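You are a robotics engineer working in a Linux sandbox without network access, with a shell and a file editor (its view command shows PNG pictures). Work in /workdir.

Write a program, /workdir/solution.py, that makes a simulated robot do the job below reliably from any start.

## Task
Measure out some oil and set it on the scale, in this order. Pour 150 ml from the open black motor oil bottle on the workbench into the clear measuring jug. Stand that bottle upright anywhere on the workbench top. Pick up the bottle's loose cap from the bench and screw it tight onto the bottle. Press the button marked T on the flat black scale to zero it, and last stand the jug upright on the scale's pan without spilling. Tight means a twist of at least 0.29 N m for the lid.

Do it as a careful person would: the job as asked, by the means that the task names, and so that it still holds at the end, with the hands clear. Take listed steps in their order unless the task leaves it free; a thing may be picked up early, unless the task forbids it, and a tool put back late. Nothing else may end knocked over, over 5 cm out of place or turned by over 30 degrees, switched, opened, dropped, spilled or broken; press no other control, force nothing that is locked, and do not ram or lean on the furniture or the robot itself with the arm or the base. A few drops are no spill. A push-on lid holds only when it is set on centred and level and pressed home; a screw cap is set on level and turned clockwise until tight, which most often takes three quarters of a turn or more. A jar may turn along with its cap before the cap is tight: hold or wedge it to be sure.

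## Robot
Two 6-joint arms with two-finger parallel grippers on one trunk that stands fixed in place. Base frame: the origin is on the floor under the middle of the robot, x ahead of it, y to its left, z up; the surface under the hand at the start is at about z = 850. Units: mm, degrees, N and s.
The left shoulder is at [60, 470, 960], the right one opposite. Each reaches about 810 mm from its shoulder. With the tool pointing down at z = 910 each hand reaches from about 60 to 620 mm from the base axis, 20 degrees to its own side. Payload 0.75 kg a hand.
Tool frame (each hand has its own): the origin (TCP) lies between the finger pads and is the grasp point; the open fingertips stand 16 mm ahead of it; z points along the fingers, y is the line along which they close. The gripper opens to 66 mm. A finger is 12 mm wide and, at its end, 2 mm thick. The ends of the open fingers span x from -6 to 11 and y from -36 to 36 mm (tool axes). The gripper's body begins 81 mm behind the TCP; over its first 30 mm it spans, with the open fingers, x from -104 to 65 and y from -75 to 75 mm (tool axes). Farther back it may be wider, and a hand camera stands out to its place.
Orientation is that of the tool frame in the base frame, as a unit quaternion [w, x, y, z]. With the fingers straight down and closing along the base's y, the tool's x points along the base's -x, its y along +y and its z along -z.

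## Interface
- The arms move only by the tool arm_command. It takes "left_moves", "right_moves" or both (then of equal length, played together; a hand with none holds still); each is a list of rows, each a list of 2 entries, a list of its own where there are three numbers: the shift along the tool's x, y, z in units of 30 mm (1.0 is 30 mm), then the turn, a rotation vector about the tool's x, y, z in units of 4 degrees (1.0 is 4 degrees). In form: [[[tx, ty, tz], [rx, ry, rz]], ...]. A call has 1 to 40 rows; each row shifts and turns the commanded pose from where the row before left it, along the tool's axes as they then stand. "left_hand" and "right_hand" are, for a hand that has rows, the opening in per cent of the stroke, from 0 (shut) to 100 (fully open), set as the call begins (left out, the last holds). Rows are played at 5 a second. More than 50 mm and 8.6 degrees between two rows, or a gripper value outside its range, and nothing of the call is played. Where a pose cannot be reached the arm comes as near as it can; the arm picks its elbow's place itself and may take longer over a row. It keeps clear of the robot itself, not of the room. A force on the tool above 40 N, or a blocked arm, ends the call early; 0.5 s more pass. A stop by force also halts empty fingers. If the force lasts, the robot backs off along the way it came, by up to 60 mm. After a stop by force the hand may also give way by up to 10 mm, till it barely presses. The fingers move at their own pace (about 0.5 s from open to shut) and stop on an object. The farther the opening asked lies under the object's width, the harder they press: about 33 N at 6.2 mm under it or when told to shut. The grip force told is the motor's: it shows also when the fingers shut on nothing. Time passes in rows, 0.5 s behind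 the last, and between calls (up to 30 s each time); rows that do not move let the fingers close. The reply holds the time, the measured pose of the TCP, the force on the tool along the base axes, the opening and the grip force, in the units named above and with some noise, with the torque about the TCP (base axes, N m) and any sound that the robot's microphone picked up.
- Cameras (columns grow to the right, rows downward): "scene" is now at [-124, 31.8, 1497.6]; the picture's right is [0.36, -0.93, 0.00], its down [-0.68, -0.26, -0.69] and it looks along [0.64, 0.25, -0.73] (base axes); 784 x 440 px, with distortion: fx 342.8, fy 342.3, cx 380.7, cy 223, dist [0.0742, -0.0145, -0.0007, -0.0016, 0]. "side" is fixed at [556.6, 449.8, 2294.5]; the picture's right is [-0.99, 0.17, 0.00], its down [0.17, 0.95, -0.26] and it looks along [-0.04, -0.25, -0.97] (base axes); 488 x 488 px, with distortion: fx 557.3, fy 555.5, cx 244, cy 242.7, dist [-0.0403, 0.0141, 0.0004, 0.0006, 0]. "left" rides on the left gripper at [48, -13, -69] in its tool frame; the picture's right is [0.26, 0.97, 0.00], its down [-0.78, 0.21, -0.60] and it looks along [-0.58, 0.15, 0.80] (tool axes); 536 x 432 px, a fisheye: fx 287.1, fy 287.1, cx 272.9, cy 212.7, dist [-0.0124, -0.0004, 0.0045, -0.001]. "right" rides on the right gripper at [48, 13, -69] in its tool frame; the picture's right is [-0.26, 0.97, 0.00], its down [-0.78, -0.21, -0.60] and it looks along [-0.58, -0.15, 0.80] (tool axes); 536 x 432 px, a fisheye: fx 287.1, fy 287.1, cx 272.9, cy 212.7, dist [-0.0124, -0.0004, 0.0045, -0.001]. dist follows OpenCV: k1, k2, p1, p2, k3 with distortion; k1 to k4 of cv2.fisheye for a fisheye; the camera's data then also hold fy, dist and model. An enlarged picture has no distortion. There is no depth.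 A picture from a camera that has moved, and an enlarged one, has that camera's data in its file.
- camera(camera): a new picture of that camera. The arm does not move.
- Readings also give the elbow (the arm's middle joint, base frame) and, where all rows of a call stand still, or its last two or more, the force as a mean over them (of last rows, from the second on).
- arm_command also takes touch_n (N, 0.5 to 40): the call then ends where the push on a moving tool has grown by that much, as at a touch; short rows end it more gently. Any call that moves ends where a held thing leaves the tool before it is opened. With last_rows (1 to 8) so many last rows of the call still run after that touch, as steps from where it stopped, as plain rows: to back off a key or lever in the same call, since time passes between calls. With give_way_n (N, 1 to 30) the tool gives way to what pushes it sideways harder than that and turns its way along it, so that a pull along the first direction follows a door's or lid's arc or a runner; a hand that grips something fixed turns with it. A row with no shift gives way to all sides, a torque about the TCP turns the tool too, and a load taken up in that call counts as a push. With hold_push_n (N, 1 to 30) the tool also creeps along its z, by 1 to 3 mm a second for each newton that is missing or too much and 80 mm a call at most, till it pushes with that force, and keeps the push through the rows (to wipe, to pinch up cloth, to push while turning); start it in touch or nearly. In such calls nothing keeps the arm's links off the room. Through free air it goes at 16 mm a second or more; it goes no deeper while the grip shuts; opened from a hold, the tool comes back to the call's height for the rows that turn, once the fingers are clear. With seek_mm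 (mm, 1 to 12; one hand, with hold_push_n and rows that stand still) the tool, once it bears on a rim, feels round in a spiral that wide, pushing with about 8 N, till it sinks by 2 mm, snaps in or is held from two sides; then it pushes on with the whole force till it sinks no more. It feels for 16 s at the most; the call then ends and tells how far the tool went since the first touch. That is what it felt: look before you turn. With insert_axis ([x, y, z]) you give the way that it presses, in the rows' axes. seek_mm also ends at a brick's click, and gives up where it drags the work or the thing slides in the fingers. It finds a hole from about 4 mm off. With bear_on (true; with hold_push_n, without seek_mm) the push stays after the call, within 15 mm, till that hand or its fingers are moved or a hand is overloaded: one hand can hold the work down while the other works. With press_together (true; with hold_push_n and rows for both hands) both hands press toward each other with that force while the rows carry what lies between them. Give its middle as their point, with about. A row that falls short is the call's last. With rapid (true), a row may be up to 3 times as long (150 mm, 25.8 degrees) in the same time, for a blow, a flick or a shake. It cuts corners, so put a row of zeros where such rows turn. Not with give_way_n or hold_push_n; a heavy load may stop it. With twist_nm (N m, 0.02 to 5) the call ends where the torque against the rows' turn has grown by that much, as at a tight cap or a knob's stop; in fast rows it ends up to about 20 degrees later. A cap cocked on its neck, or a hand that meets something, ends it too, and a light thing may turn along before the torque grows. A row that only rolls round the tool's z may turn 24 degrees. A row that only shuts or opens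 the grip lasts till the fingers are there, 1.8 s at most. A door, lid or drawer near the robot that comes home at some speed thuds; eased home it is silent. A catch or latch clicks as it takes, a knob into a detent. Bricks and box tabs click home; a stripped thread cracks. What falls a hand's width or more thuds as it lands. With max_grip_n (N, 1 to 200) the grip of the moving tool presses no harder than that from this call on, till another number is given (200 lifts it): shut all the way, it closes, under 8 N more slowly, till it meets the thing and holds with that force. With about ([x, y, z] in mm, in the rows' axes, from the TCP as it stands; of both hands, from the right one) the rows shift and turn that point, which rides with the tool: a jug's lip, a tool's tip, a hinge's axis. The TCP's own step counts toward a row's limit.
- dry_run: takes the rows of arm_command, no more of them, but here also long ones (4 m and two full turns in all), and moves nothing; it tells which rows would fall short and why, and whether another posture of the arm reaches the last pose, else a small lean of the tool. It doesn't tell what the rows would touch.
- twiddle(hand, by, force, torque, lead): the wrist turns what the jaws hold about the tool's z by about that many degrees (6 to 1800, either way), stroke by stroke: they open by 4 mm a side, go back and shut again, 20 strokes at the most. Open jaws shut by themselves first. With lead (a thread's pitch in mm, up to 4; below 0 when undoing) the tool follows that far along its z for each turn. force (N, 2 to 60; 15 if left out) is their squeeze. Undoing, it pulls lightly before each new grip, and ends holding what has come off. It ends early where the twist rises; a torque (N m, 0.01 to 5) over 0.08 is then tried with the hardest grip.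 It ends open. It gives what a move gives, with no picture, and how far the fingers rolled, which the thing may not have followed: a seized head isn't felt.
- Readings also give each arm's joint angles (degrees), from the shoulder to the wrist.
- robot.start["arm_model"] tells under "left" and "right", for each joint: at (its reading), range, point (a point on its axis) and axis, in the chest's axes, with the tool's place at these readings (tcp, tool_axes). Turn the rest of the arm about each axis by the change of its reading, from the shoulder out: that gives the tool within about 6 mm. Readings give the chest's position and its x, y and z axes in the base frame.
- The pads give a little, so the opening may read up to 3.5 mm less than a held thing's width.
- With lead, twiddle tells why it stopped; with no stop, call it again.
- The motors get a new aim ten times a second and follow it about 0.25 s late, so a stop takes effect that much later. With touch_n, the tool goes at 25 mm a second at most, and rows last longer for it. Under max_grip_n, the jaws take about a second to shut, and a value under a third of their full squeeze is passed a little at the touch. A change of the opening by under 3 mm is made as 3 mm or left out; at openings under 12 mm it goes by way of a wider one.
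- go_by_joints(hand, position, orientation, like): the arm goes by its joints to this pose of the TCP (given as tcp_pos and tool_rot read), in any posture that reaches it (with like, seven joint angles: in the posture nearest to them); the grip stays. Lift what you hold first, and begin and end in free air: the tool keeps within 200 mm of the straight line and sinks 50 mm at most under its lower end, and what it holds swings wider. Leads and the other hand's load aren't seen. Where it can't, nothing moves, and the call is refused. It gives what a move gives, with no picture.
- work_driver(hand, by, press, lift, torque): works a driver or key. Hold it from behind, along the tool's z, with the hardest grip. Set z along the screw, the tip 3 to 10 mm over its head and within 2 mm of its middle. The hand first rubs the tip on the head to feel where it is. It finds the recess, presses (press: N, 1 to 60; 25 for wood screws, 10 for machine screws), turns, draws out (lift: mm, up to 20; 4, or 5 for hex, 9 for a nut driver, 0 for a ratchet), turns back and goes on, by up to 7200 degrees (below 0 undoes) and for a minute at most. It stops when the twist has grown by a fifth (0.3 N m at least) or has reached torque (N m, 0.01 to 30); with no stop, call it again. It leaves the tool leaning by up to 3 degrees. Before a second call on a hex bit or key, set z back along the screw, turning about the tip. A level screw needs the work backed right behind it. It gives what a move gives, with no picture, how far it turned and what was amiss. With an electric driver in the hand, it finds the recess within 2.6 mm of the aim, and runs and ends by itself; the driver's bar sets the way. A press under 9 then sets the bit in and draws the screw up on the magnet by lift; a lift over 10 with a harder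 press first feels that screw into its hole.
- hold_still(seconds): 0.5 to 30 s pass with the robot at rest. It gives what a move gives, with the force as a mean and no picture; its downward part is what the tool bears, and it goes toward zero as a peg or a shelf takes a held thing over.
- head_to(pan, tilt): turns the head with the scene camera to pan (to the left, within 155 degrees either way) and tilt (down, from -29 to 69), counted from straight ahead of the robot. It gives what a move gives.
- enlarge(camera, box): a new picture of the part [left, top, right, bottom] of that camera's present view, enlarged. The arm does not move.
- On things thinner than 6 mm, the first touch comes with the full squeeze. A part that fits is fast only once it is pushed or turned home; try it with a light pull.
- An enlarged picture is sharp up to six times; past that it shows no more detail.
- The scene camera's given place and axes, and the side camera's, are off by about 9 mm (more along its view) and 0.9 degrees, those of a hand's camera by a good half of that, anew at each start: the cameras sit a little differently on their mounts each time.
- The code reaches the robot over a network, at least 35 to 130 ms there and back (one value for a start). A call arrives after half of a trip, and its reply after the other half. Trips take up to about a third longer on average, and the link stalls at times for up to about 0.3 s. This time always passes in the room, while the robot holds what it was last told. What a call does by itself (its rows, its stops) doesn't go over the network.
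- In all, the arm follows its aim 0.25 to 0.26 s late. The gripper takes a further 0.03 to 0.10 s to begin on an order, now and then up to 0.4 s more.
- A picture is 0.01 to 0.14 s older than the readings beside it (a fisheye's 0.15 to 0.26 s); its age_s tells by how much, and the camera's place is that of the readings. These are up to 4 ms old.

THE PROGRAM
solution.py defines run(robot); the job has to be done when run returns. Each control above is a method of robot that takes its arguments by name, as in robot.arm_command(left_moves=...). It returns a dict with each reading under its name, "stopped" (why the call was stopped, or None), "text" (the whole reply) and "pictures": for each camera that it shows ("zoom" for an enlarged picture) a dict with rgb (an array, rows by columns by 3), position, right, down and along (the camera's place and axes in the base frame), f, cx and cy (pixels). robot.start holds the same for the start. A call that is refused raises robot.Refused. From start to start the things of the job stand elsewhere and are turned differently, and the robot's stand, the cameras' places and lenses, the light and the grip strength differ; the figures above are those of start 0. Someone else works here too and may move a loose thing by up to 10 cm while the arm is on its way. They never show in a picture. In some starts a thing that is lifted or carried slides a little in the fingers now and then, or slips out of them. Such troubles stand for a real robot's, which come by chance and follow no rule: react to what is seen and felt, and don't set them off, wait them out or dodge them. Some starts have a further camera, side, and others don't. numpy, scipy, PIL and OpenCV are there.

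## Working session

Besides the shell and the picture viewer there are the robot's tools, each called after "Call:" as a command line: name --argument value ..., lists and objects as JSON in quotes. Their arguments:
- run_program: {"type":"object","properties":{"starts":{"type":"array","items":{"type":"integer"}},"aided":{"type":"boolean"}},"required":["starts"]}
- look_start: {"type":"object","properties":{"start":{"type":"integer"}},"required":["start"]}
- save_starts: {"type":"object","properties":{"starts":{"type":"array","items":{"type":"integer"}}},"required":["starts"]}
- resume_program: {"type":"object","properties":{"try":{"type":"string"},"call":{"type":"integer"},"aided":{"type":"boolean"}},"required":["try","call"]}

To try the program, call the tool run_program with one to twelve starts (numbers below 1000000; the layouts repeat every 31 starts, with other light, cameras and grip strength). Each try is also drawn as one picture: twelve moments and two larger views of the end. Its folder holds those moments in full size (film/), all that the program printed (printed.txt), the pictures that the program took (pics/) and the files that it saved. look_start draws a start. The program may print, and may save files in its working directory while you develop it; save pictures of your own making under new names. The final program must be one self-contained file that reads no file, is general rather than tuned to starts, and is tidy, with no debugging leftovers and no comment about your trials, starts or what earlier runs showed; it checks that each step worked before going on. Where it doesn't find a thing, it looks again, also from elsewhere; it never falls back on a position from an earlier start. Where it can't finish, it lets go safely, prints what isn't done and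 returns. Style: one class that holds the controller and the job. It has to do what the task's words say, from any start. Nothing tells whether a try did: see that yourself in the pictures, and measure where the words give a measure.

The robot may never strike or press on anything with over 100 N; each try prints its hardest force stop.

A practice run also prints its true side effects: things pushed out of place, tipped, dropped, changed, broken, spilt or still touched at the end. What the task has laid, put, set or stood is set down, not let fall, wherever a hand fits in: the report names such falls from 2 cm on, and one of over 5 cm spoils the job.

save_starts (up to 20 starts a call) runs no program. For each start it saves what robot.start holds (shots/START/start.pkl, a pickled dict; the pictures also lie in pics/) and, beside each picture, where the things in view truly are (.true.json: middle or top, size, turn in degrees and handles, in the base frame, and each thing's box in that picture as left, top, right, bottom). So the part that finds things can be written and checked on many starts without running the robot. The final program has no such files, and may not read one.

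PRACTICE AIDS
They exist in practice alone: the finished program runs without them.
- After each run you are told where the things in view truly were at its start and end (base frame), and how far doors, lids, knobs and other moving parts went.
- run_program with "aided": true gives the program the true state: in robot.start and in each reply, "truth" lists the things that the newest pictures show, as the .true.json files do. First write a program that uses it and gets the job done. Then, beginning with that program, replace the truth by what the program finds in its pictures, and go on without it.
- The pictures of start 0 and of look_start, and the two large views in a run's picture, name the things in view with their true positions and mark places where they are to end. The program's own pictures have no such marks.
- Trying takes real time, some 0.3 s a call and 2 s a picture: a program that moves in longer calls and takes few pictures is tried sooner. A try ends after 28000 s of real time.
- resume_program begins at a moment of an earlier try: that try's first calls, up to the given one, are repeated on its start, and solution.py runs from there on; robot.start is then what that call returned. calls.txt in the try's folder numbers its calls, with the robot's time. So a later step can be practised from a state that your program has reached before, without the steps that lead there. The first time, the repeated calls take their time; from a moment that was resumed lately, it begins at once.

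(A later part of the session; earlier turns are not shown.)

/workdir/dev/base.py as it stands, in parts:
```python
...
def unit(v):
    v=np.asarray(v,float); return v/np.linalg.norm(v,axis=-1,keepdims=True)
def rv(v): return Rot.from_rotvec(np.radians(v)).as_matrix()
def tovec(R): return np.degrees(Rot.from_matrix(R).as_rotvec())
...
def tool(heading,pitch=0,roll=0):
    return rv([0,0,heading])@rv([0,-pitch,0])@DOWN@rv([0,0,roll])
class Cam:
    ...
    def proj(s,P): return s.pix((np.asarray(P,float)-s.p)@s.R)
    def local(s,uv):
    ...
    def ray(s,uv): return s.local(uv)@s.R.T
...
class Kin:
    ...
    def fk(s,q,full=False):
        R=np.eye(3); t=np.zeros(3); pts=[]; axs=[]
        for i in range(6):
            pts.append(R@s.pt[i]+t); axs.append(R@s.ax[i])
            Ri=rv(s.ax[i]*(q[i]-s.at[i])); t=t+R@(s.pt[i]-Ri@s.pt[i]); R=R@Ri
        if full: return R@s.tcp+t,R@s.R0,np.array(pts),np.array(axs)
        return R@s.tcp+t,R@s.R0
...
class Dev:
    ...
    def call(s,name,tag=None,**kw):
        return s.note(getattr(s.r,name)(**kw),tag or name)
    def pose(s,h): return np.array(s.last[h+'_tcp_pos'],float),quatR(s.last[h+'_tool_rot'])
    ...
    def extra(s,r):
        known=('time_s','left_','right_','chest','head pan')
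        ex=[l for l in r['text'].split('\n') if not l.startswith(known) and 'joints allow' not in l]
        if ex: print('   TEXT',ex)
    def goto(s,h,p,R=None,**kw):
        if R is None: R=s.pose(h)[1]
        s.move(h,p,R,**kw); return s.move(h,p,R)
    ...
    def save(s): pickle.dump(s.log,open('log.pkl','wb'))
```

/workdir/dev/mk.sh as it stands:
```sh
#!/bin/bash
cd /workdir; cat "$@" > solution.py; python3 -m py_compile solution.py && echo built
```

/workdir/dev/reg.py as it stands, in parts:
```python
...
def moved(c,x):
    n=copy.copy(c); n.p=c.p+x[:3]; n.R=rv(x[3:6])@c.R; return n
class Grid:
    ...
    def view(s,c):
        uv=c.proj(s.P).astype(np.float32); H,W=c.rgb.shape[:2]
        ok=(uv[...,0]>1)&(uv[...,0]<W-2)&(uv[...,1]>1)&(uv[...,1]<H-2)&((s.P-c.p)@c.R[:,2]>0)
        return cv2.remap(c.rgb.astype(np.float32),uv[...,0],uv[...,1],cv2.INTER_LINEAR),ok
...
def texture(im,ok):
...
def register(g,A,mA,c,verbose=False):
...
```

```bash
cd /workdir; grep -c TEXT runs/006_start*/printed.txt; cat > dev/a3.py <<'E'
import sys; sys.path.insert(0,'dev')
from base import *
exec(open('dev/reg.py').read())
np.set_printoptions(suppress=True,linewidth=200)
run=sys.argv[1]
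log=pickle.load(open(run+'/log.pkl','rb'))
g=Grid(220,620,-800,700)
M=np.zeros(g.P.shape,np.float32); OK=np.zeros(M.shape[:2],bool)
for tag,r,p,t in log:
    if tag=='map':
        sc=Cam(p['zoom']); o,ok=g.view(sc); M[ok]=o[ok]; OK|=ok
A,mA=texture(M,OK)
out=[]
for tag,r,p,t in log:
    if tag in('hand',):
        h=list(p)[0]; c=Cam(p[h])
        res=register(g,A,mA,c)
        if res is None: print('fail'); continue
        c.rgb=None
        out.append((h,r,c,res[0],res[1],unit(res[2]-sc.p)))
        print(h,len(res[1]),np.round(res[0],1),r[h+'_joint angles'])
pickle.dump(out,open(run+'/reg.pkl','wb'))
cv2.imwrite('view/map.png',M[...,::-1].astype(np.uint8))
E
(python3 dev/a3.py runs/006_start31 > /tmp/o1 &  python3 dev/a3.py runs/006_start2 > /tmp/o2; wait; python3 dev/a3.py runs/006_start5 >/tmp/o3); cat /tmp/o1
```

```text
runs/006_start2/printed.txt:9
runs/006_start31/printed.txt:10
runs/006_start5/printed.txt:10
right 119 [-12.2  24.4 -14.8   3.7  -2.1  -3.9] [-16.9, -10.1, 0.0, 93.9, -0.3, 96.2, -7.3]
right 153 [-6.7 21.5 -8.9  4.3  1.1 -3.9] [13.8, -11.1, 0.0, 94.3, 0.1, 96.7, -1.4]
right 121 [-26.6  27.5 -17.1   4.3   0.1  -3.8] [13.6, -11.0, 0.0, 94.2, -0.1, 96.7, -76.8]
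right 133 [-9.   9.6 -7.8  3.   1.4 -4. ] [13.5, -11.0, 0.0, 94.8, 0.1, 96.3, 93.9]
right 98 [-11.6  24.4  -7.5   3.9   0.   -5.1] [13.6, -9.1, 0.0, 116.1, 0.0, 73.1, -1.4]
right 71 [-10.5  24.1  -6.9   3.7   1.1  -5.1] [10.0, 9.1, 0.0, 93.7, 0.1, 77.4, -5.3]
right 98 [-12.1  21.9 -11.9   2.7   0.9  -4.9] [10.9, 22.6, 0.0, 76.3, -1.3, 101.3, -4.1]
right 123 [-8.7 25.1 -2.8  5.4 -0.  -3.8] [3.4, -32.4, 0.0, 126.7, 1.0, 55.5, -1.7]
right 77 [-14.4  30.2  -5.3   5.   -0.5  -3.8] [-21.1, -24.8, 0.0, 125.3, 40.5, 70.0, -82.5]
right 89 [-13.4  16.   -2.6   4.3   0.1  -3.5] [29.8, -21.6, 0.0, 122.2, -41.0, 75.3, 89.2]
right 126 [-13.   10.5  -4.6   5.    0.5  -4.2] [6.9, -37.6, 0.0, 133.6, -5.8, 44.3, 99.5]
right 108 [-15.7   8.  -12.    5.8   1.4  -4.4] [2.6, -31.0, 0.0, 143.2, 4.6, 0.9, 138.7]
right 52 [-15.6   5.9 -14.1   5.5   1.4  -4.2] [6.8, -20.0, 0.0, 153.4, 9.9, -41.9, 152.7]
right 45 [-18.5   5.4 -13.1   4.8   0.8  -4.6] [6.7, -7.2, 0.0, 157.1, 7.8, -58.0, 156.4]
right 46 [-21.3   5.7 -11.5   5.3   0.4  -4.4] [-8.6, -6.7, 0.0, 157.1, -1.8, -56.7, 161.0]
right 42 [-17.1   5.1 -12.6   4.8   1.1  -4.6] [6.8, -7.5, 0.0, 156.8, 8.1, -58.1, 155.5]
right 41 [-16.5   4.1 -13.3   4.8   1.2  -4.6] [15.0, -6.8, 0.0, 155.9, 9.1, -58.1, 155.1]
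right 45 [-18.2   5.2 -12.5   4.9   0.9  -4.6] [6.3, -7.3, 0.0, 157.1, 7.7, -57.6, 156.2]
right 22 [-15.    2.5  -1.8   5.6   0.3  -4.2] [6.7, -20.5, 0.0, 153.3, 10.3, -41.1, 81.8]
fail
fail
right 43 [-23.5  12.7 -20.1   5.6   0.1  -3.7] [6.6, -20.0, 0.0, 153.3, 9.7, -41.5, -167.2]
fail
right 7 [-16.1  20.9   2.    6.3   0.3  -3.4] [5.6, -26.8, 0.0, 137.3, 155.1, -10.6, -152.1]
right 95 [-8.5 24.5 -3.9  5.3  1.4 -3.7] [11.1, -24.0, 0.0, 113.6, 174.1, -62.2, -175.4]
left 33 [ 4.6  9.6 -5.7 -0.4  0.   1. ] [-5.7, -10.5, 0.0, 84.2, 0.0, 106.2, -6.2]
left 77 [ -2.6   1.3 -10.6  -1.1   0.1   1.1] [34.8, 1.7, 0.0, 70.6, 0.0, 107.8, -0.6]
left 70 [-12.8  -5.2 -10.1  -0.3  -0.3   1. ] [34.7, 1.7, 0.0, 70.7, -0.1, 107.9, -75.8]
left 83 [ -6.7  10.1 -16.8  -0.7  -1.    1.4] [34.4, 1.6, 0.0, 71.4, 0.0, 107.5, 84.6]
left 55 [ -5.2  -0.8 -10.6  -1.2   0.4   1.1] [51.7, 34.0, 0.0, 19.6, -0.7, 125.2, 4.5]
left 42 [  0.7  -7.3 -18.7   0.6   0.6   1.5] [36.1, 32.6, 0.0, 26.2, 0.0, 122.8, 0.9]
left 17 [-7.8 -4.3 -2.4 -1.3  0.6  1.3] [37.5, -10.7, 0.0, 89.2, 11.4, 73.0, -23.2]
left 66 [-0.4  3.8 -9.7 -1.6  0.1  0.3] [54.8, -4.2, 0.0, 82.6, -24.3, 83.8, 53.6]
left 52 [-17.7  11.8 -13.   -1.8  -0.8   1.2] [37.0, -11.8, 0.0, 93.0, 1.7, 75.1, 175.3]
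left 79 [-0.9  1.1 -9.6 -1.1  0.3  1.1] [34.7, 1.0, 0.0, 71.1, -0.2, 107.6, -0.7]
```

```bash
cd /workdir; cat > dev/a4.py <<'E'
import sys; sys.path.insert(0,'dev')
from base import *
exec(open('dev/reg.py').read())
np.set_printoptions(suppress=True,linewidth=200)
run=sys.argv[1]
log=pickle.load(open(run+'/log.pkl','rb')); obs=pickle.load(open(run+'/reg.pkl','rb'))
start=log[0][1]; kin={h:Kin(start,h) for h in('left','right')}
zs=[Cam(p['zoom']) for tag,r,p,t in log if tag=='map']; tr=log[-1][3]
sc=zs[0]
def best(P):
    return min(zs,key=lambda z:np.linalg.norm(z.proj(P)-[392,221]))
cap=np.array(tr['lid']['centre']); but=np.array(tr['parts scale tare button']['handles'][0])
z=best(cap); im=z.rgb.astype(float); u,v=z.proj(cap); yy,xx=np.mgrid[:im.shape[0],:im.shape[1]]
m=(im[...,0]>im[...,2]*1.3)&(im[...,0]>im[...,1]*1.5)&(np.hypot(xx-u,yy-v)<90)
n,lab,st,ce=cv2.connectedComponentsWithStats(m.astype(np.uint8)); k=1+st[1:,4].argmax()
hull=cv2.convexHull(np.argwhere(lab==k)[:,::-1].astype(np.int32)); mo=cv2.moments(hull); dcap=z.ray([mo['m10']/mo['m00'],mo['m01']/mo['m00']])
z=best(but); im=z.rgb.astype(float); u,v=z.proj(but)
m=(im.min(-1)>150)&(np.hypot(xx-u,yy-v)<75)
n,lab,st,ce=cv2.connectedComponentsWithStats(m.astype(np.uint8)); ks=[k for k in range(1,n) if 25<st[k,4]<200 and 8<st[k,2]<22 and 7<st[k,3]<20 and im[int(ce[k,1])-12:int(ce[k,1])+12,int(ce[k,0])-12:int(ce[k,0])+12].mean()<130]
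k=max(ks,key=lambda k:im[lab==k].mean()); dbut=z.ray([st[k,0]+st[k,2]/2-.5,st[k,1]+st[k,3]/2-.5])
obs=[o for o in obs if len(o[4])>=20]
loc=[o[2].local(o[4]) for o in obs]
def hit(p,d,z): return p+d*((z-p[2])/d[...,2])[...,None]
def f(x):
    sp=sc.p+x[:3]; sR=rv(x[3:6]); out=[]
    for i,o in enumerate(obs):
        n=moved(o[2],x[6+6*i:12+6*i])
        out.append((hit(n.p,loc[i]@n.R.T,850)-hit(sp,o[5]@sR.T,850))[:,:2].ravel())
    out.append((hit(sp,sR@dcap,861)-cap)[:2]*10); out.append((hit(sp,sR@dbut,871)-but)[:2]*10)
    return np.concatenate(out)
x0=np.r_[np.zeros(6),np.concatenate([o[3] for o in obs])]
r=least_squares(f,x0,loss='soft_l1',f_scale=0.5,max_nfev=30)
print('scene',np.round(r.x[:6],2),np.median(np.abs(r.fun)))
X=r.x[6:].reshape(-1,6)
pickle.dump([(o[0],o[1],o[2],x,len(o[4])) for o,x in zip(obs,X)],open(run+'/true.pkl','wb'))
for o,x in zip(obs,X): print(o[0],len(o[4]),np.round(x,1),o[1][o[0]+'_joint angles'])
E
(python3 dev/a4.py runs/006_start31 > /tmp/o1 &  python3 dev/a4.py runs/006_start2 > /tmp/o2; wait; python3 dev/a4.py runs/006_start5 >/tmp/o3); cat /tmp/o1; head -3 /tmp/o2 /tmp/o3
```

```text
scene [ 1.69 -1.39  7.47 -0.8  -0.54 -0.16] 0.11850918630318574
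right 119 [ 7.6 -0.9 -1.1  3.1 -1.8 -3.6] [-16.9, -10.1, 0.0, 93.9, -0.3, 96.2, -7.3]
right 153 [ 6.4  2.   0.3  3.7  0.2 -3.6] [13.8, -11.1, 0.0, 94.3, 0.1, 96.7, -1.4]
right 121 [-4.5  5.7 -3.3  3.7  0.8 -3.5] [13.6, -11.0, 0.0, 94.2, -0.1, 96.7, -76.8]
right 133 [ 3.7 -9.3  2.   2.6  0.2 -3.6] [13.5, -11.0, 0.0, 94.8, 0.1, 96.3, 93.9]
right 98 [ 5.9  3.3 -0.6  3.5  0.  -4.8] [13.6, -9.1, 0.0, 116.1, 0.0, 73.1, -1.4]
right 71 [ 6.8  1.8 -0.4  3.6  0.1 -4.6] [10.0, 9.1, 0.0, 93.7, 0.1, 77.4, -5.3]
right 98 [ 6.3  0.3 -3.7  2.6 -0.1 -4.4] [10.9, 22.6, 0.0, 76.3, -1.3, 101.3, -4.1]
right 123 [ 6.   2.1  4.   5.  -0.5 -3.5] [3.4, -32.4, 0.0, 126.7, 1.0, 55.5, -1.7]
right 77 [ 3.4  4.2  6.1  4.6 -0.  -3.6] [-21.1, -24.8, 0.0, 125.3, 40.5, 70.0, -82.5]
right 89 [ 2.  -5.5  2.   3.8 -0.7 -3.3] [29.8, -21.6, 0.0, 122.2, -41.0, 75.3, 89.2]
right 126 [  1.6 -10.8   2.9   4.5  -0.3  -3.9] [6.9, -37.6, 0.0, 133.6, -5.8, 44.3, 99.5]
right 108 [ -1.5 -14.5  -4.    5.3   0.2  -4. ] [2.6, -31.0, 0.0, 143.2, 4.6, 0.9, 138.7]
right 52 [ -0.5 -19.   -6.9   5.2   0.3  -3.8] [6.8, -20.0, 0.0, 153.4, 9.9, -41.9, 152.7]
right 45 [ -1.  -19.4  -7.1   4.5   0.1  -4.3] [6.7, -7.2, 0.0, 157.1, 7.8, -58.0, 156.4]
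right 46 [ -3.1 -19.   -6.6   4.3  -0.4  -4.4] [-8.6, -6.7, 0.0, 157.1, -1.8, -56.7, 161.0]
right 42 [ -0.2 -19.8  -6.8   4.6   0.3  -4.3] [6.8, -7.5, 0.0, 156.8, 8.1, -58.1, 155.5]
right 41 [  1.1 -19.8  -7.1   4.7   0.7  -4.2] [15.0, -6.8, 0.0, 155.9, 9.1, -58.1, 155.1]
right 45 [ -0.7 -19.5  -6.7   4.6   0.2  -4.3] [6.3, -7.3, 0.0, 157.1, 7.7, -57.6, 156.2]
right 22 [  1.7 -21.    3.6   5.2  -0.5  -3.8] [6.7, -20.5, 0.0, 153.3, 10.3, -41.1, 81.8]
right 43 [ -2.1 -12.5  -9.1   5.1   0.6  -3.5] [6.6, -20.0, 0.0, 153.3, 9.7, -41.5, -167.2]
right 95 [ 4.7  2.1  3.   4.9  0.4 -3.3] [11.1, -24.0, 0.0, 113.6, 174.1, -62.2, -175.4]
left 33 [ 9.5  2.7 -8.7 -0.6 -1.4  1.5] [-5.7, -10.5, 0.0, 84.2, 0.0, 106.2, -6.2]
left 77 [ 8.4 -5.7 -8.5 -1.5 -0.5  1.5] [34.8, 1.7, 0.0, 70.6, 0.0, 107.8, -0.6]
left 70 [ -2.1 -10.3  -7.5  -0.7  -0.8   1.5] [34.7, 1.7, 0.0, 70.7, -0.1, 107.9, -75.8]
left 83 [ 7.1  6.8 -7.9 -1.9 -1.   1.6] [34.4, 1.6, 0.0, 71.4, 0.0, 107.5, 84.6]
left 55 [ 9.  -8.9 -6.  -1.7  0.2  1.5] [51.7, 34.0, 0.0, 19.6, -0.7, 125.2, 4.5]
left 42 [14.5 -9.7 -9.4 -0.8  0.4  1.6] [36.1, 32.6, 0.0, 26.2, 0.0, 122.8, 0.9]
left 66 [11.2 -1.8 -1.9 -2.5 -0.2  0.4] [54.8, -4.2, 0.0, 82.6, -24.3, 83.8, 53.6]
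left 52 [-6.2  4.  -8.3 -2.  -1.3  1.7] [37.0, -11.8, 0.0, 93.0, 1.7, 75.1, 175.3]
left 79 [ 8.9 -6.  -7.8 -1.5 -0.4  1.5] [34.7, 1.0, 0.0, 71.1, -0.2, 107.6, -0.7]
==> /tmp/o2 <==
scene [-7.79 -5.09  2.61 -0.23 -0.42  0.13] 0.10494601152194605
right 165 [-1.7 -8.4  4.2 -0.  -0.9  0.5] [-17.1, -10.1, 0.0, 93.8, -0.2, 96.3, -7.2]
right 205 [ 1.9 -6.2  4.5  0.2 -0.7  0.5] [13.9, -10.9, 0.0, 94.4, -0.1, 96.7, -1.4]

==> /tmp/o3 <==
scene [-18.95  12.89  21.58   0.08  -0.35  -0.44] 0.10872169050108482
right 157 [-9.3  0.8  4.7 -3.   0.9  0.2] [-17.1, -10.1, 0.0, 93.8, -0.1, 96.4, -7.2]
right 199 [-7.8 -1.1  4.1 -3.1 -0.5  0.1] [13.9, -11.1, 0.0, 94.5, -0.1, 96.4, -1.2]
```

```bash
cd /workdir; cat > dev/a5.py <<'E'
import sys; sys.path.insert(0,'dev')
from base import *
exec(open('dev/reg.py').read())
np.set_printoptions(suppress=True,linewidth=200)
for run in sys.argv[1:]:
  log=pickle.load(open(run+'/log.pkl','rb')); T=pickle.load(open(run+'/true.pkl','rb'))
  start=log[0][1]; kin={h:Kin(start,h) for h in('left','right')}
  for h in('right','left'):
    D=[t for t in T if t[0]==h and t[4]>40]; K=kin[h]
    def grav(q):
        p,R,pts,axs=K.fk(q,True)
        ms=[(0.8,(pts[1]+pts[2])/2,2),(0.7,(pts[2]+pts[4])/2,3),(0.9,pts[4]+R[:,2]*100,5)]
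        return np.array([sum(m*np.cross(c-pts[i],[0,0,-9.8])@axs[i]/1000 for m,c,k in ms if i<k) for i in range(6)])
    pre=[]
    for _,r,c,x,n in D:
        q=np.array(r[h+'_joint angles'])[Kin.J]; p,R=K.fk(q)
        pre.append((q,p,R,R.T@(c.p-p),R.T@c.R,moved(c,x),grav(q)))
    def f(x):
        out=[]
        for q,p,R,cp,cR,t,g in pre:
            p2,R2=K.fk(q+x[:6]+x[12:18]*g)
            P=p2+R2@(cp+x[6:9])+x[18:21]; Rc=R2@rv(x[9:12])@cR
            out.append(np.r_[t.p-P,tovec(t.R@Rc.T)*5])
        return np.r_[np.concatenate(out),x[:6]/3,x[6:9]/4,x[9:12]/0.5,x[12:18]/0.5,x[18:21]/3]
    r=least_squares(f,np.zeros(21),loss='soft_l1')
    x=r.x; print(run,h,'dq',np.round(x[:6],2),'mount',np.round(x[6:12],2),'sag',np.round(x[12:18],2),'base',np.round(x[18:],1))
    E=r.fun[:-21].reshape(-1,6)/[1,1,1,5,5,5]
    print('   rms',np.round(np.sqrt((E**2).mean(0)),2))
    if h=='right' and run==sys.argv[1]: print(np.round(E,1))
E
python3 dev/a5.py runs/006_start{31,2,5}
```

```text
runs/006_start31 right dq [-0.96 -0.37  0.16  3.11 -0.23  2.89] mount [-6.59 -0.5   0.32 -0.42 -0.53  0.05] sag [ 0.    0.06 -0.01  0.06  0.08 -0.  ] base [-0.  -3.1 -0.7]
   rms [0.59 0.55 0.39 0.08 0.09 0.05]
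[[-0.3 -0.4 -0.7 -0.1 -0.1 -0. ]
 [ 0.6 -0.5  0.5  0.1  0.1 -0. ]
 [-1.7 -0.5 -0.5  0.1 -0.1 -0. ]
 [ 1.2 -0.9  0.5  0.   0.2  0. ]
 [-0.3  0.  -0.4  0.  -0.1  0. ]
 [ 0.1  0.2  0.3  0.   0.1 -0. ]
 [-0.1  0.1  0.1  0.   0.1 -0. ]
 [ 0.  -0.1 -0.   0.  -0.   0. ]
 [-1.1 -0.1 -0.9  0.  -0.1 -0. ]
 [-0.3 -0.   0.5  0.   0.   0.2]
 [ 0.2 -0.3  0.5 -0.1  0.1 -0. ]
 [ 0.1  1.9 -0.  -0.   0.  -0.1]
 [ 0.2 -0.1  0.1  0.  -0.  -0. ]
 [-0.2  0.2 -0.2  0.  -0.1  0. ]
 [ 0.4  0.2 -0.3 -0.1  0.1  0. ]
 [ 0.4 -0.2 -0.   0.   0.   0. ]
 [-0.5 -0.1 -0.2  0.2 -0.2  0.1]
 [ 0.1  0.1  0.1  0.1  0.   0. ]
 [ 0.1  0.9  0.1 -0.1  0.1 -0.1]
 [ 0.5  0.1  0.2  0.   0.1 -0. ]]
runs/006_start31 left dq [-0.06 -1.58  0.93  0.49 -2.11  1.61] mount [-9.15  1.4   4.55  0.41  0.45 -0.05] sag [-0.    0.16  0.1  -0.09 -0.25  0.  ] base [ 1.  -0.3 -1.1]
   rms [1.18 1.02 0.88 0.2  0.2  0.08]
runs/006_start2 right dq [ 0.04 -0.09 -0.   -0.63 -0.6  -0.54] mount [-0.98 -5.29 -5.34 -0.67 -0.34  0.03] sag [ 0.    0.03  0.03 -0.26  0.07 -0.  ] base [-1.9 -0.5  0.1]
   rms [0.4  0.41 0.26 0.06 0.07 0.04]
runs/006_start2 left dq [-0.9  -0.04  0.39  2.8   1.91 -0.97] mount [-3.01 -0.92 -9.49  0.32 -0.4   0.05] sag [-0.   -0.05 -0.12  0.02 -0.17 -0.  ] base [ 8.2  4.6 -1.2]
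   rms [0.58 0.4  0.62 0.19 0.13 0.07]
runs/006_start5 right dq [ 0.52 -0.08 -0.36 -2.65 -0.07  0.09] mount [ 7.35  1.73 -4.36  0.42  0.34 -0.01] sag [-0.    0.05  0.05 -0.05  0.01 -0.  ] base [-1.9  1.4 -0.2]
   rms [0.51 0.97 0.41 0.05 0.08 0.04]
runs/006_start5 left dq [ 0.53  0.34 -0.5  -1.21 -0.16  0.76] mount [ 12.24   2.35 -15.54  -0.18  -0.65  -0.06] sag [-0.    0.01  0.1  -0.04 -0.15 -0.  ] base [-1.6  0.6  1. ]
   rms [0.65 0.5  0.34 0.06 0.09 0.04]
```

```bash
cd /workdir; cat > dev/e3.py <<'E'
import sys
def run(robot):
    sys.stdout=open('out.txt','w')
    d=Dev(robot); np.set_printoptions(suppress=True)
    h='right'
    try:
        d.goto(h,[400,-400,1100],tool(15))
        d.call('hold_still',seconds=3)
        p0,R0=d.pose(h); cmd=np.zeros(3)
        def rep(tag):
            p,R=d.pose(h); print(tag,d.last['time_s'],'cmd',cmd,'err',np.round(p-p0-cmd,1),np.round(tovec(R@R0.T),1),d.last[h+'_contact_force'],d.q(h))
        def step(v,n,holds=(0.5,2),**kw):
            nonlocal cmd
            v=np.array(v,float); cmd=cmd+v
            r=d.call('arm_command',right_moves=[[(R0.T@v/n/30).tolist(),[0,0,0]]]*n,**kw); rep(f'step {v} n={n}'); d.extra(r)
            for s in holds:
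                d.call('hold_still',seconds=s); rep('     hold')
        step([0,0,-40],2); step([0,0,-40],2); step([0,0,40],2); step([0,0,40],2)
        step([0,0,-40],10); step([0,0,40],10)
        for v in ([0,0,-2],[0,0,-2],[0,0,-2],[0,0,-2],[0,0,-2],[0,0,2],[0,0,2],[0,0,2],[0,0,2],[0,0,2]): step(v,1,())
        for v in ([2,0,0],[2,0,0],[2,0,0],[2,0,0],[-2,0,0],[-2,0,0],[-2,0,0],[-2,0,0]): step(v,1,())
        for v in ([0,2,0],[0,2,0],[0,2,0],[0,2,0],[0,-2,0],[0,-2,0],[0,-2,0],[0,-2,0]): step(v,1,())
        for v in ([0,0,0],[0,0,0]): step(v,2,())
        step([0,0,-150],8)
        step([0,0,-100],20,touch_n=6)
        step([0,0,0],2)
        step([0,0,10],2)
        step([0,0,30],2)
    finally: d.save(); sys.stdout.flush()
E
dev/mk.sh dev/base.py dev/e3.py
```

```text
built
```

Call:
run_program --starts '[17]'

```text
start 17: the program ran to its end; ended at 89 s after 64 calls; force stops 0; side effects: none; picture: runs/007_start17/film.png
truly, at the start (base frame, mm): motor oil bottle middle [391.0, 330.0, 961.0], turned 139.0 degrees; measuring jug middle [380.0, -24.0, 922.0], turned 165.0 degrees; parts scale tare button middle [364.0, -295.0, 869.0], slid to -0.0 (shut 0.0, open 2.0); parts scale pan top [468.0, -240.0, 868.0], turned -90.0 degrees; lid middle [400.0, 120.0, 861.0], turned -90.0 degrees; parts scale middle [450.0, -240.0, 859.0], turned -90.0 degrees
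truly, at the end (base frame, mm): motor oil bottle middle [391.0, 330.0, 961.0], turned 139.0 degrees; measuring jug middle [380.0, -24.0, 922.0], turned 165.0 degrees; parts scale tare button middle [364.0, -295.0, 869.0], slid to -0.0 (shut 0.0, open 2.0); parts scale pan top [468.0, -240.0, 868.0], turned -90.0 degrees; parts scale middle [450.0, -240.0, 859.0], turned -90.0 degrees; plastic tag middle [631.0, -469.0, 851.0], turned -90.0 degrees; cover bolt middle [653.0, -284.0, 884.0], turned -90.0 degrees; plastic tag middle [630.0, -235.0, 851.0], turned -90.0 degrees; cover bolt middle [620.0, -164.0, 884.0], turned -90.0 degrees; pressure plate middle [736.0, -411.0, 894.0], turned -90.0 degrees; red box flap middle [677.0, -590.0, 851.0], turned -90.0 degrees; terminal clamp bolt middle [681.0, -588.0, 861.0], turned to -0.0 degrees (shut 0.0, open 720.0); battery terminal clamp middle [682.0, -608.0, 859.0], turned -98.0 degrees; lid middle [400.0, 120.0, 861.0], turned -90.0 degrees; round cream release button middle [724.0, -586.0, 900.0], slid to -0.0 (shut 0.0, open 4.0); cardboard sheet middle [775.0, -287.0, 855.0], turned -90.0 degrees
truly, parts that move: parts scale tare button slides from 0 (shut) to 2 (open) mm: -0 at the start, -0 to -0 on the way, -0 at the end; terminal clamp bolt turns from 0 (shut) to 720 (open) degrees: -0 at the start, -0 to -0 on the way, -0 at the end; round cream release button slides from 0 (shut) to 4 (open) mm: -0 at the start, -0 to -0 on the way, -0 at the end
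```

```bash
cd /workdir; cat $(ls -d runs/* | tail -1)/out.txt
```

```text
t=1.8 move right to [ 400 -400 1100] err [-4.  -1.6 -0.5] rot [-0.2  0.6 -0.6] F [-13.1, -3.2, -8.7] M [-0.04, 0.45, -0.01] q [11.5 -2.4 85.3 -0.1 97.7 -2.9] open 66.0
t=2.6 move right to [ 400 -400 1100] err [1.1 0.3 0.1] rot [-0.2 -0.1  0.1] F [-13.9, -3.1, -8.5] M [-0.04, 0.45, -0.02] q [11.7 -1.8 84.5 -0.2 97.2 -3.5] open 66.0
step [  0.   0. -40.] n=2 7.2 cmd [  0.   0. -40.] err [3.2 0.5 2. ] [ 0.  -0.1  0.1] [6.8, 1.7, 7.4] [11.8 -1.7 91.6 -0.2 89.6 -3.5]
     hold 8.3 cmd [  0.   0. -40.] err [2.8 0.6 1.1] [-0.   0.   0.1] [7.3, 0.5, 7.8] [11.8 -1.7 91.8 -0.2 89.5 -3.5]
     hold 10.9 cmd [  0.   0. -40.] err [2.6 0.4 0.6] [-0.   0.   0.1] [5.9, 1.3, 6.0] [11.8 -1.7 91.9 -0.2 89.5 -3.5]
step [  0.   0. -40.] n=2 11.9 cmd [  0.   0. -80.] err [3.3 1.  5.6] [ 0.1 -0.7  0.1] [2.3, -0.1, 7.1] [11.8 -1.7 98.5 -0.2 82.1 -3.5]
     hold 13.0 cmd [  0.   0. -80.] err [2.9 0.8 4.5] [ 0.1 -0.6  0.1] [3.5, -0.5, 6.9] [11.8 -1.6 98.7 -0.2 82.  -3.5]
     hold 15.6 cmd [  0.   0. -80.] err [2.5 0.9 3.7] [-0.1 -0.5  0.2] [0.8, -0.6, 6.5] [11.9 -1.6 98.8 -0.2 82.  -3.5]
step [ 0.  0. 40.] n=2 16.6 cmd [  0.   0. -40.] err [ 1.5  0.7 -5.1] [-0.2  0.4  0.2] [-8.7, -1.3, -8.8] [11.9 -1.6 92.8 -0.2 88.9 -3.5]
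     hold 17.7 cmd [  0.   0. -40.] err [ 1.6  0.8 -4. ] [-0.2  0.4  0.2] [-9.8, -1.7, -8.4] [11.9 -1.6 92.6 -0.2 89.1 -3.5]
     hold 20.3 cmd [  0.   0. -40.] err [ 2.   0.6 -3.3] [-0.2  0.3  0.2] [-6.7, -1.3, -7.5] [11.9 -1.6 92.4 -0.2 89.1 -3.5]
step [ 0.  0. 40.] n=2 21.3 cmd [0. 0. 0.] err [ 1.   0.4 -4. ] [-0.   0.1  0.1] [-11.8, -2.7, -11.0] [11.9 -1.6 84.9 -0.2 96.5 -3.5]
     hold 22.4 cmd [0. 0. 0.] err [ 0.9  0.6 -2.3] [-0.1 -0.   0.1] [-11.4, -2.6, -10.6] [11.9 -1.6 84.6 -0.2 96.7 -3.5]
     hold 25.0 cmd [0. 0. 0.] err [ 1.3  0.7 -1.6] [-0.1 -0.   0.1] [-9.6, -1.9, -8.5] [11.9 -1.6 84.4 -0.2 96.7 -3.5]
step [  0.   0. -40.] n=10 27.6 cmd [  0.   0. -40.] err [3.6 1.1 0.5] [-0.1 -0.1  0.2] [8.8, 2.1, 7.4] [11.9 -1.6 91.7 -0.2 89.4 -3.5]
     hold 28.7 cmd [  0.   0. -40.] err [3.6 1.  0.2] [-0.1 -0.1  0.2] [4.2, 0.9, 5.5] [11.9 -1.6 91.8 -0.2 89.4 -3.5]
     hold 31.3 cmd [  0.   0. -40.] err [ 3.5  0.9 -0.3] [-0.1 -0.   0.2] [3.0, 0.7, 4.0] [11.9 -1.6 91.8 -0.2 89.3 -3.5]
step [ 0.  0. 40.] n=10 33.9 cmd [0. 0. 0.] err [ 1.6  0.7 -2.7] [-0.1 -0.   0.1] [-13.5, -2.6, -11.9] [11.9 -1.5 84.6 -0.2 96.5 -3.5]
     hold 35.0 cmd [0. 0. 0.] err [ 1.8  0.7 -2.3] [-0.1 -0.1  0.1] [-12.1, -1.8, -10.9] [11.9 -1.5 84.5 -0.3 96.6 -3.5]
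     hold 37.6 cmd [0. 0. 0.] err [ 1.9  0.8 -1.7] [-0.1 -0.1  0.1] [-9.4, -2.3, -7.8] [11.9 -1.5 84.4 -0.3 96.6 -3.5]
step [ 0.  0. -2.] n=1 38.4 cmd [ 0.  0. -2.] err [1.9 0.8 0.3] [-0.1 -0.2  0.1] [-4.0, -0.3, -1.2] [11.9 -1.5 84.4 -0.3 96.6 -3.5]
step [ 0.  0. -2.] n=1 39.2 cmd [ 0.  0. -4.] err [2.5 0.8 2. ] [-0.1 -0.4  0.1] [2.8, 0.7, 6.4] [11.9 -1.5 84.4 -0.3 96.4 -3.5]
step [ 0.  0. -2.] n=1 40.0 cmd [ 0.  0. -6.] err [2.9 1.  1.9] [-0.1 -0.4  0.1] [6.2, 1.5, 9.3] [11.9 -1.5 84.8 -0.3 95.9 -3.5]
step [ 0.  0. -2.] n=1 40.8 cmd [ 0.  0. -8.] err [3.1 1.  0.9] [-0.1 -0.2  0.2] [7.6, 1.0, 8.8] [11.9 -1.5 85.4 -0.3 95.5 -3.5]
step [ 0.  0. -2.] n=1 41.6 cmd [  0.   0. -10.] err [3.2 1.1 1.7] [-0.1 -0.2  0.2] [6.3, 0.6, 9.4] [11.9 -1.5 85.6 -0.3 95.2 -3.5]
step [0. 0. 2.] n=1 42.4 cmd [ 0.  0. -8.] err [ 2.9  0.9 -1. ] [-0.1 -0.1  0.2] [-3.6, -0.2, -2.1] [11.9 -1.5 85.8 -0.3 95.1 -3.5]
step [0. 0. 2.] n=1 43.2 cmd [ 0.  0. -6.] err [ 2.4  0.8 -3. ] [-0.1 -0.   0.2] [-5.3, -1.3, -6.2] [11.9 -1.5 85.8 -0.3 95.3 -3.5]
step [0. 0. 2.] n=1 44.0 cmd [ 0.  0. -4.] err [ 1.7  0.7 -4. ] [-0.3  0.2  0.2] [-12.1, -3.2, -10.7] [11.9 -1.5 85.5 -0.3 95.8 -3.6]
step [0. 0. 2.] n=1 44.8 cmd [ 0.  0. -2.] err [ 1.6  0.6 -2.9] [-0.1  0.1  0.1] [-11.8, -3.5, -12.3] [11.9 -1.5 84.9 -0.3 96.3 -3.6]
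step [0. 0. 2.] n=1 45.6 cmd [0. 0. 0.] err [ 1.6  0.5 -2.5] [-0.1 -0.   0.1] [-12.6, -2.8, -11.3] [11.9 -1.5 84.5 -0.3 96.6 -3.6]
step [2. 0. 0.] n=1 46.4 cmd [2. 0. 0.] err [ 0.9  0.8 -0.8] [-0.1 -0.2  0.1] [-14.9, -2.8, -12.0] [11.9 -1.3 84.  -0.3 96.8 -3.6]
step [2. 0. 0.] n=1 47.2 cmd [4. 0. 0.] err [ 0.1  1.  -1.1] [-0.1 -0.2  0.1] [-14.3, -3.4, -11.3] [11.9 -1.1 83.7 -0.3 96.8 -3.6]
step [2. 0. 0.] n=1 48.0 cmd [6. 0. 0.] err [ 0.3  1.  -1. ] [-0.1 -0.2  0.3] [-14.9, -2.5, -11.3] [11.8 -0.7 83.3 -0.3 96.8 -3.8]
step [2. 0. 0.] n=1 48.9 cmd [8. 0. 0.] err [ 0.2  1.  -1.3] [-0.1 -0.2  0.3] [-15.8, -2.4, -11.7] [11.7 -0.4 82.9 -0.3 96.8 -3.8]
step [-2.  0.  0.] n=1 49.6 cmd [6. 0. 0.] err [ 2.1  0.9 -1.2] [-0.1 -0.2  0.3] [-9.8, -1.2, -8.0] [11.7 -0.3 82.9 -0.3 96.9 -3.8]
step [-2.  0.  0.] n=1 50.5 cmd [4. 0. 0.] err [ 4.1  0.9 -1.2] [-0.1 -0.2  0.3] [6.3, 1.2, 4.9] [11.7 -0.3 82.9 -0.3 96.9 -3.8]
step [-2.  0.  0.] n=1 51.3 cmd [2. 0. 0.] err [ 5.1  0.6 -2.9] [-0.1  0.1  0.3] [12.6, 2.4, 8.7] [11.7 -0.3 83.2 -0.3 96.9 -3.8]
step [-2.  0.  0.] n=1 52.1 cmd [0. 0. 0.] err [ 6.3  0.8 -4.1] [-0.3  0.4  0.3] [14.5, 2.2, 8.1] [11.8 -0.4 83.5 -0.3 96.9 -3.8]
step [0. 2. 0.] n=1 52.9 cmd [0. 2. 0.] err [ 5.6  0.3 -4.9] [-0.3  0.5  0.2] [10.9, 2.3, 5.6] [12.  -0.4 83.6 -0.3 96.9 -3.5]
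step [0. 2. 0.] n=1 53.7 cmd [0. 4. 0.] err [ 4.8  1.  -5.1] [-0.3  0.5  0.2] [9.9, 1.0, 5.0] [12.4 -0.4 83.7 -0.3 96.9 -3.1]
step [0. 2. 0.] n=1 54.5 cmd [0. 6. 0.] err [ 4.5  0.1 -5. ] [-0.3  0.5  0.2] [5.0, 1.0, 0.4] [12.7 -0.4 83.7 -0.3 96.9 -2.8]
step [0. 2. 0.] n=1 55.3 cmd [0. 8. 0.] err [ 4.1  0.  -4.8] [-0.3  0.5  0.3] [4.2, -0.3, 0.4] [13.  -0.4 83.7 -0.3 96.9 -2.6]
step [ 0. -2.  0.] n=1 56.1 cmd [0. 6. 0.] err [ 4.   2.2 -4.8] [-0.3  0.5  0.3] [7.0, 1.4, 1.9] [13.  -0.4 83.7 -0.3 96.9 -2.6]
step [ 0. -2.  0.] n=1 56.9 cmd [0. 4. 0.] err [ 4.2  2.5 -4.8] [-0.3  0.5  0.2] [8.1, 3.0, 3.6] [12.7 -0.4 83.7 -0.3 96.9 -2.8]
step [ 0. -2.  0.] n=1 57.7 cmd [0. 2. 0.] err [ 4.6  2.6 -4.5] [-0.3  0.5  0.2] [7.2, 2.4, 3.1] [12.4 -0.4 83.7 -0.3 96.9 -3.1]
step [ 0. -2.  0.] n=1 58.5 cmd [0. 0. 0.] err [ 5.1  2.5 -4.8] [-0.3  0.5  0.2] [7.8, 3.1, 3.2] [12.1 -0.5 83.7 -0.3 96.9 -3.4]
step [0. 0. 0.] n=2 59.5 cmd [0. 0. 0.] err [ 5.1  2.5 -4.8] [-0.3  0.5  0.2] [7.4, 2.9, 2.6] [12.1 -0.5 83.7 -0.3 96.9 -3.4]
step [0. 0. 0.] n=2 60.5 cmd [0. 0. 0.] err [ 5.   2.4 -4.8] [-0.3  0.5  0.2] [6.9, 2.2, 2.6] [12.  -0.5 83.8 -0.3 96.9 -3.4]
step [   0.    0. -150.] n=8 62.7 cmd [   0.    0. -150.] err [4.8 2.2 5.9] [ 0.1 -0.7  0.3] [2.2, 0.1, 6.7] [ 12.    1.6 108.2  -0.3  69.1  -3.4]
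     hold 63.8 cmd [   0.    0. -150.] err [4.2 2.  4.8] [ 0.1 -0.7  0.3] [3.1, 1.1, 6.3] [ 12.    1.7 108.4  -0.3  68.9  -3.4]
     hold 66.5 cmd [   0.    0. -150.] err [3.6 1.9 3.9] [ 0.1 -0.6  0.3] [0.6, 0.9, 6.1] [ 12.    1.7 108.5  -0.3  68.8  -3.4]
step [   0.    0. -100.] n=20 71.2 cmd [   0.    0. -250.] err [ 7.   2.3 15.4] [ 0.  -1.  -0.2] [-0.8, 0.4, -0.1] [ 12.   10.1 116.6  -0.5  52.   -2.6]
   TEXT ["stopped in row 20 (right hand): the force on the tool changed by as much as was asked; the commanded pose now lies on the row's line, as far along as the tool got"]
     hold 72.2 cmd [   0.    0. -250.] err [ 7.   2.3 15.4] [ 0.  -1.  -0.2] [-1.4, 0.6, 0.2] [ 12.   10.1 116.6  -0.5  52.   -2.7]
     hold 74.8 cmd [   0.    0. -250.] err [ 6.9  2.3 15.5] [ 0.  -1.  -0.1] [-1.1, 1.2, -1.5] [ 12.   10.  116.6  -0.5  52.   -2.9]
step [0. 0. 0.] n=2 75.8 cmd [   0.    0. -250.] err [ 6.9  2.3 15.5] [ 0. -1.  0.] [-1.1, -0.4, -0.5] [ 12.   10.  116.6  -0.5  52.   -2.9]
     hold 76.9 cmd [   0.    0. -250.] err [ 6.9  2.3 15.5] [ 0. -1.  0.] [-1.0, 0.4, -1.0] [ 12.   10.  116.6  -0.5  52.   -2.9]
     hold 79.5 cmd [   0.    0. -250.] err [ 6.9  2.2 15.5] [ 0. -1.  0.] [-0.2, 0.1, 0.2] [ 12.   10.  116.6  -0.5  52.   -2.9]
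step [ 0.  0. 10.] n=2 80.5 cmd [   0.    0. -240.] err [2.  1.2 6.5] [-0.4  0.4 -0. ] [-2.6, -0.9, -10.1] [ 12.    9.9 116.6  -0.5  53.6  -2.9]
     hold 81.6 cmd [   0.    0. -240.] err [2.3 1.2 6.8] [-0.3  0.3 -0. ] [-2.7, -0.7, -9.4] [ 12.    9.9 116.5  -0.5  53.7  -2.9]
     hold 84.2 cmd [   0.    0. -240.] err [3.3 1.4 8.1] [-0.3  0.2 -0. ] [0.2, -0.4, -8.2] [ 12.    9.8 116.3  -0.5  53.7  -2.9]
step [ 0.  0. 30.] n=2 85.2 cmd [   0.    0. -210.] err [2.5 1.2 6.1] [-0.4  0.4 -0. ] [-2.2, -0.5, -9.7] [ 12.    6.9 114.1  -0.5  59.2  -2.9]
     hold 86.3 cmd [   0.    0. -210.] err [3.  1.4 6.9] [-0.4  0.4 -0. ] [-1.5, -0.5, -9.7] [ 12.    6.8 113.9  -0.5  59.3  -2.9]
     hold 88.9 cmd [   0.    0. -210.] err [3.7 1.5 8.1] [-0.3  0.3 -0. ] [0.3, 0.2, -9.0] [ 12.    6.7 113.8  -0.5  59.4  -2.9]
```

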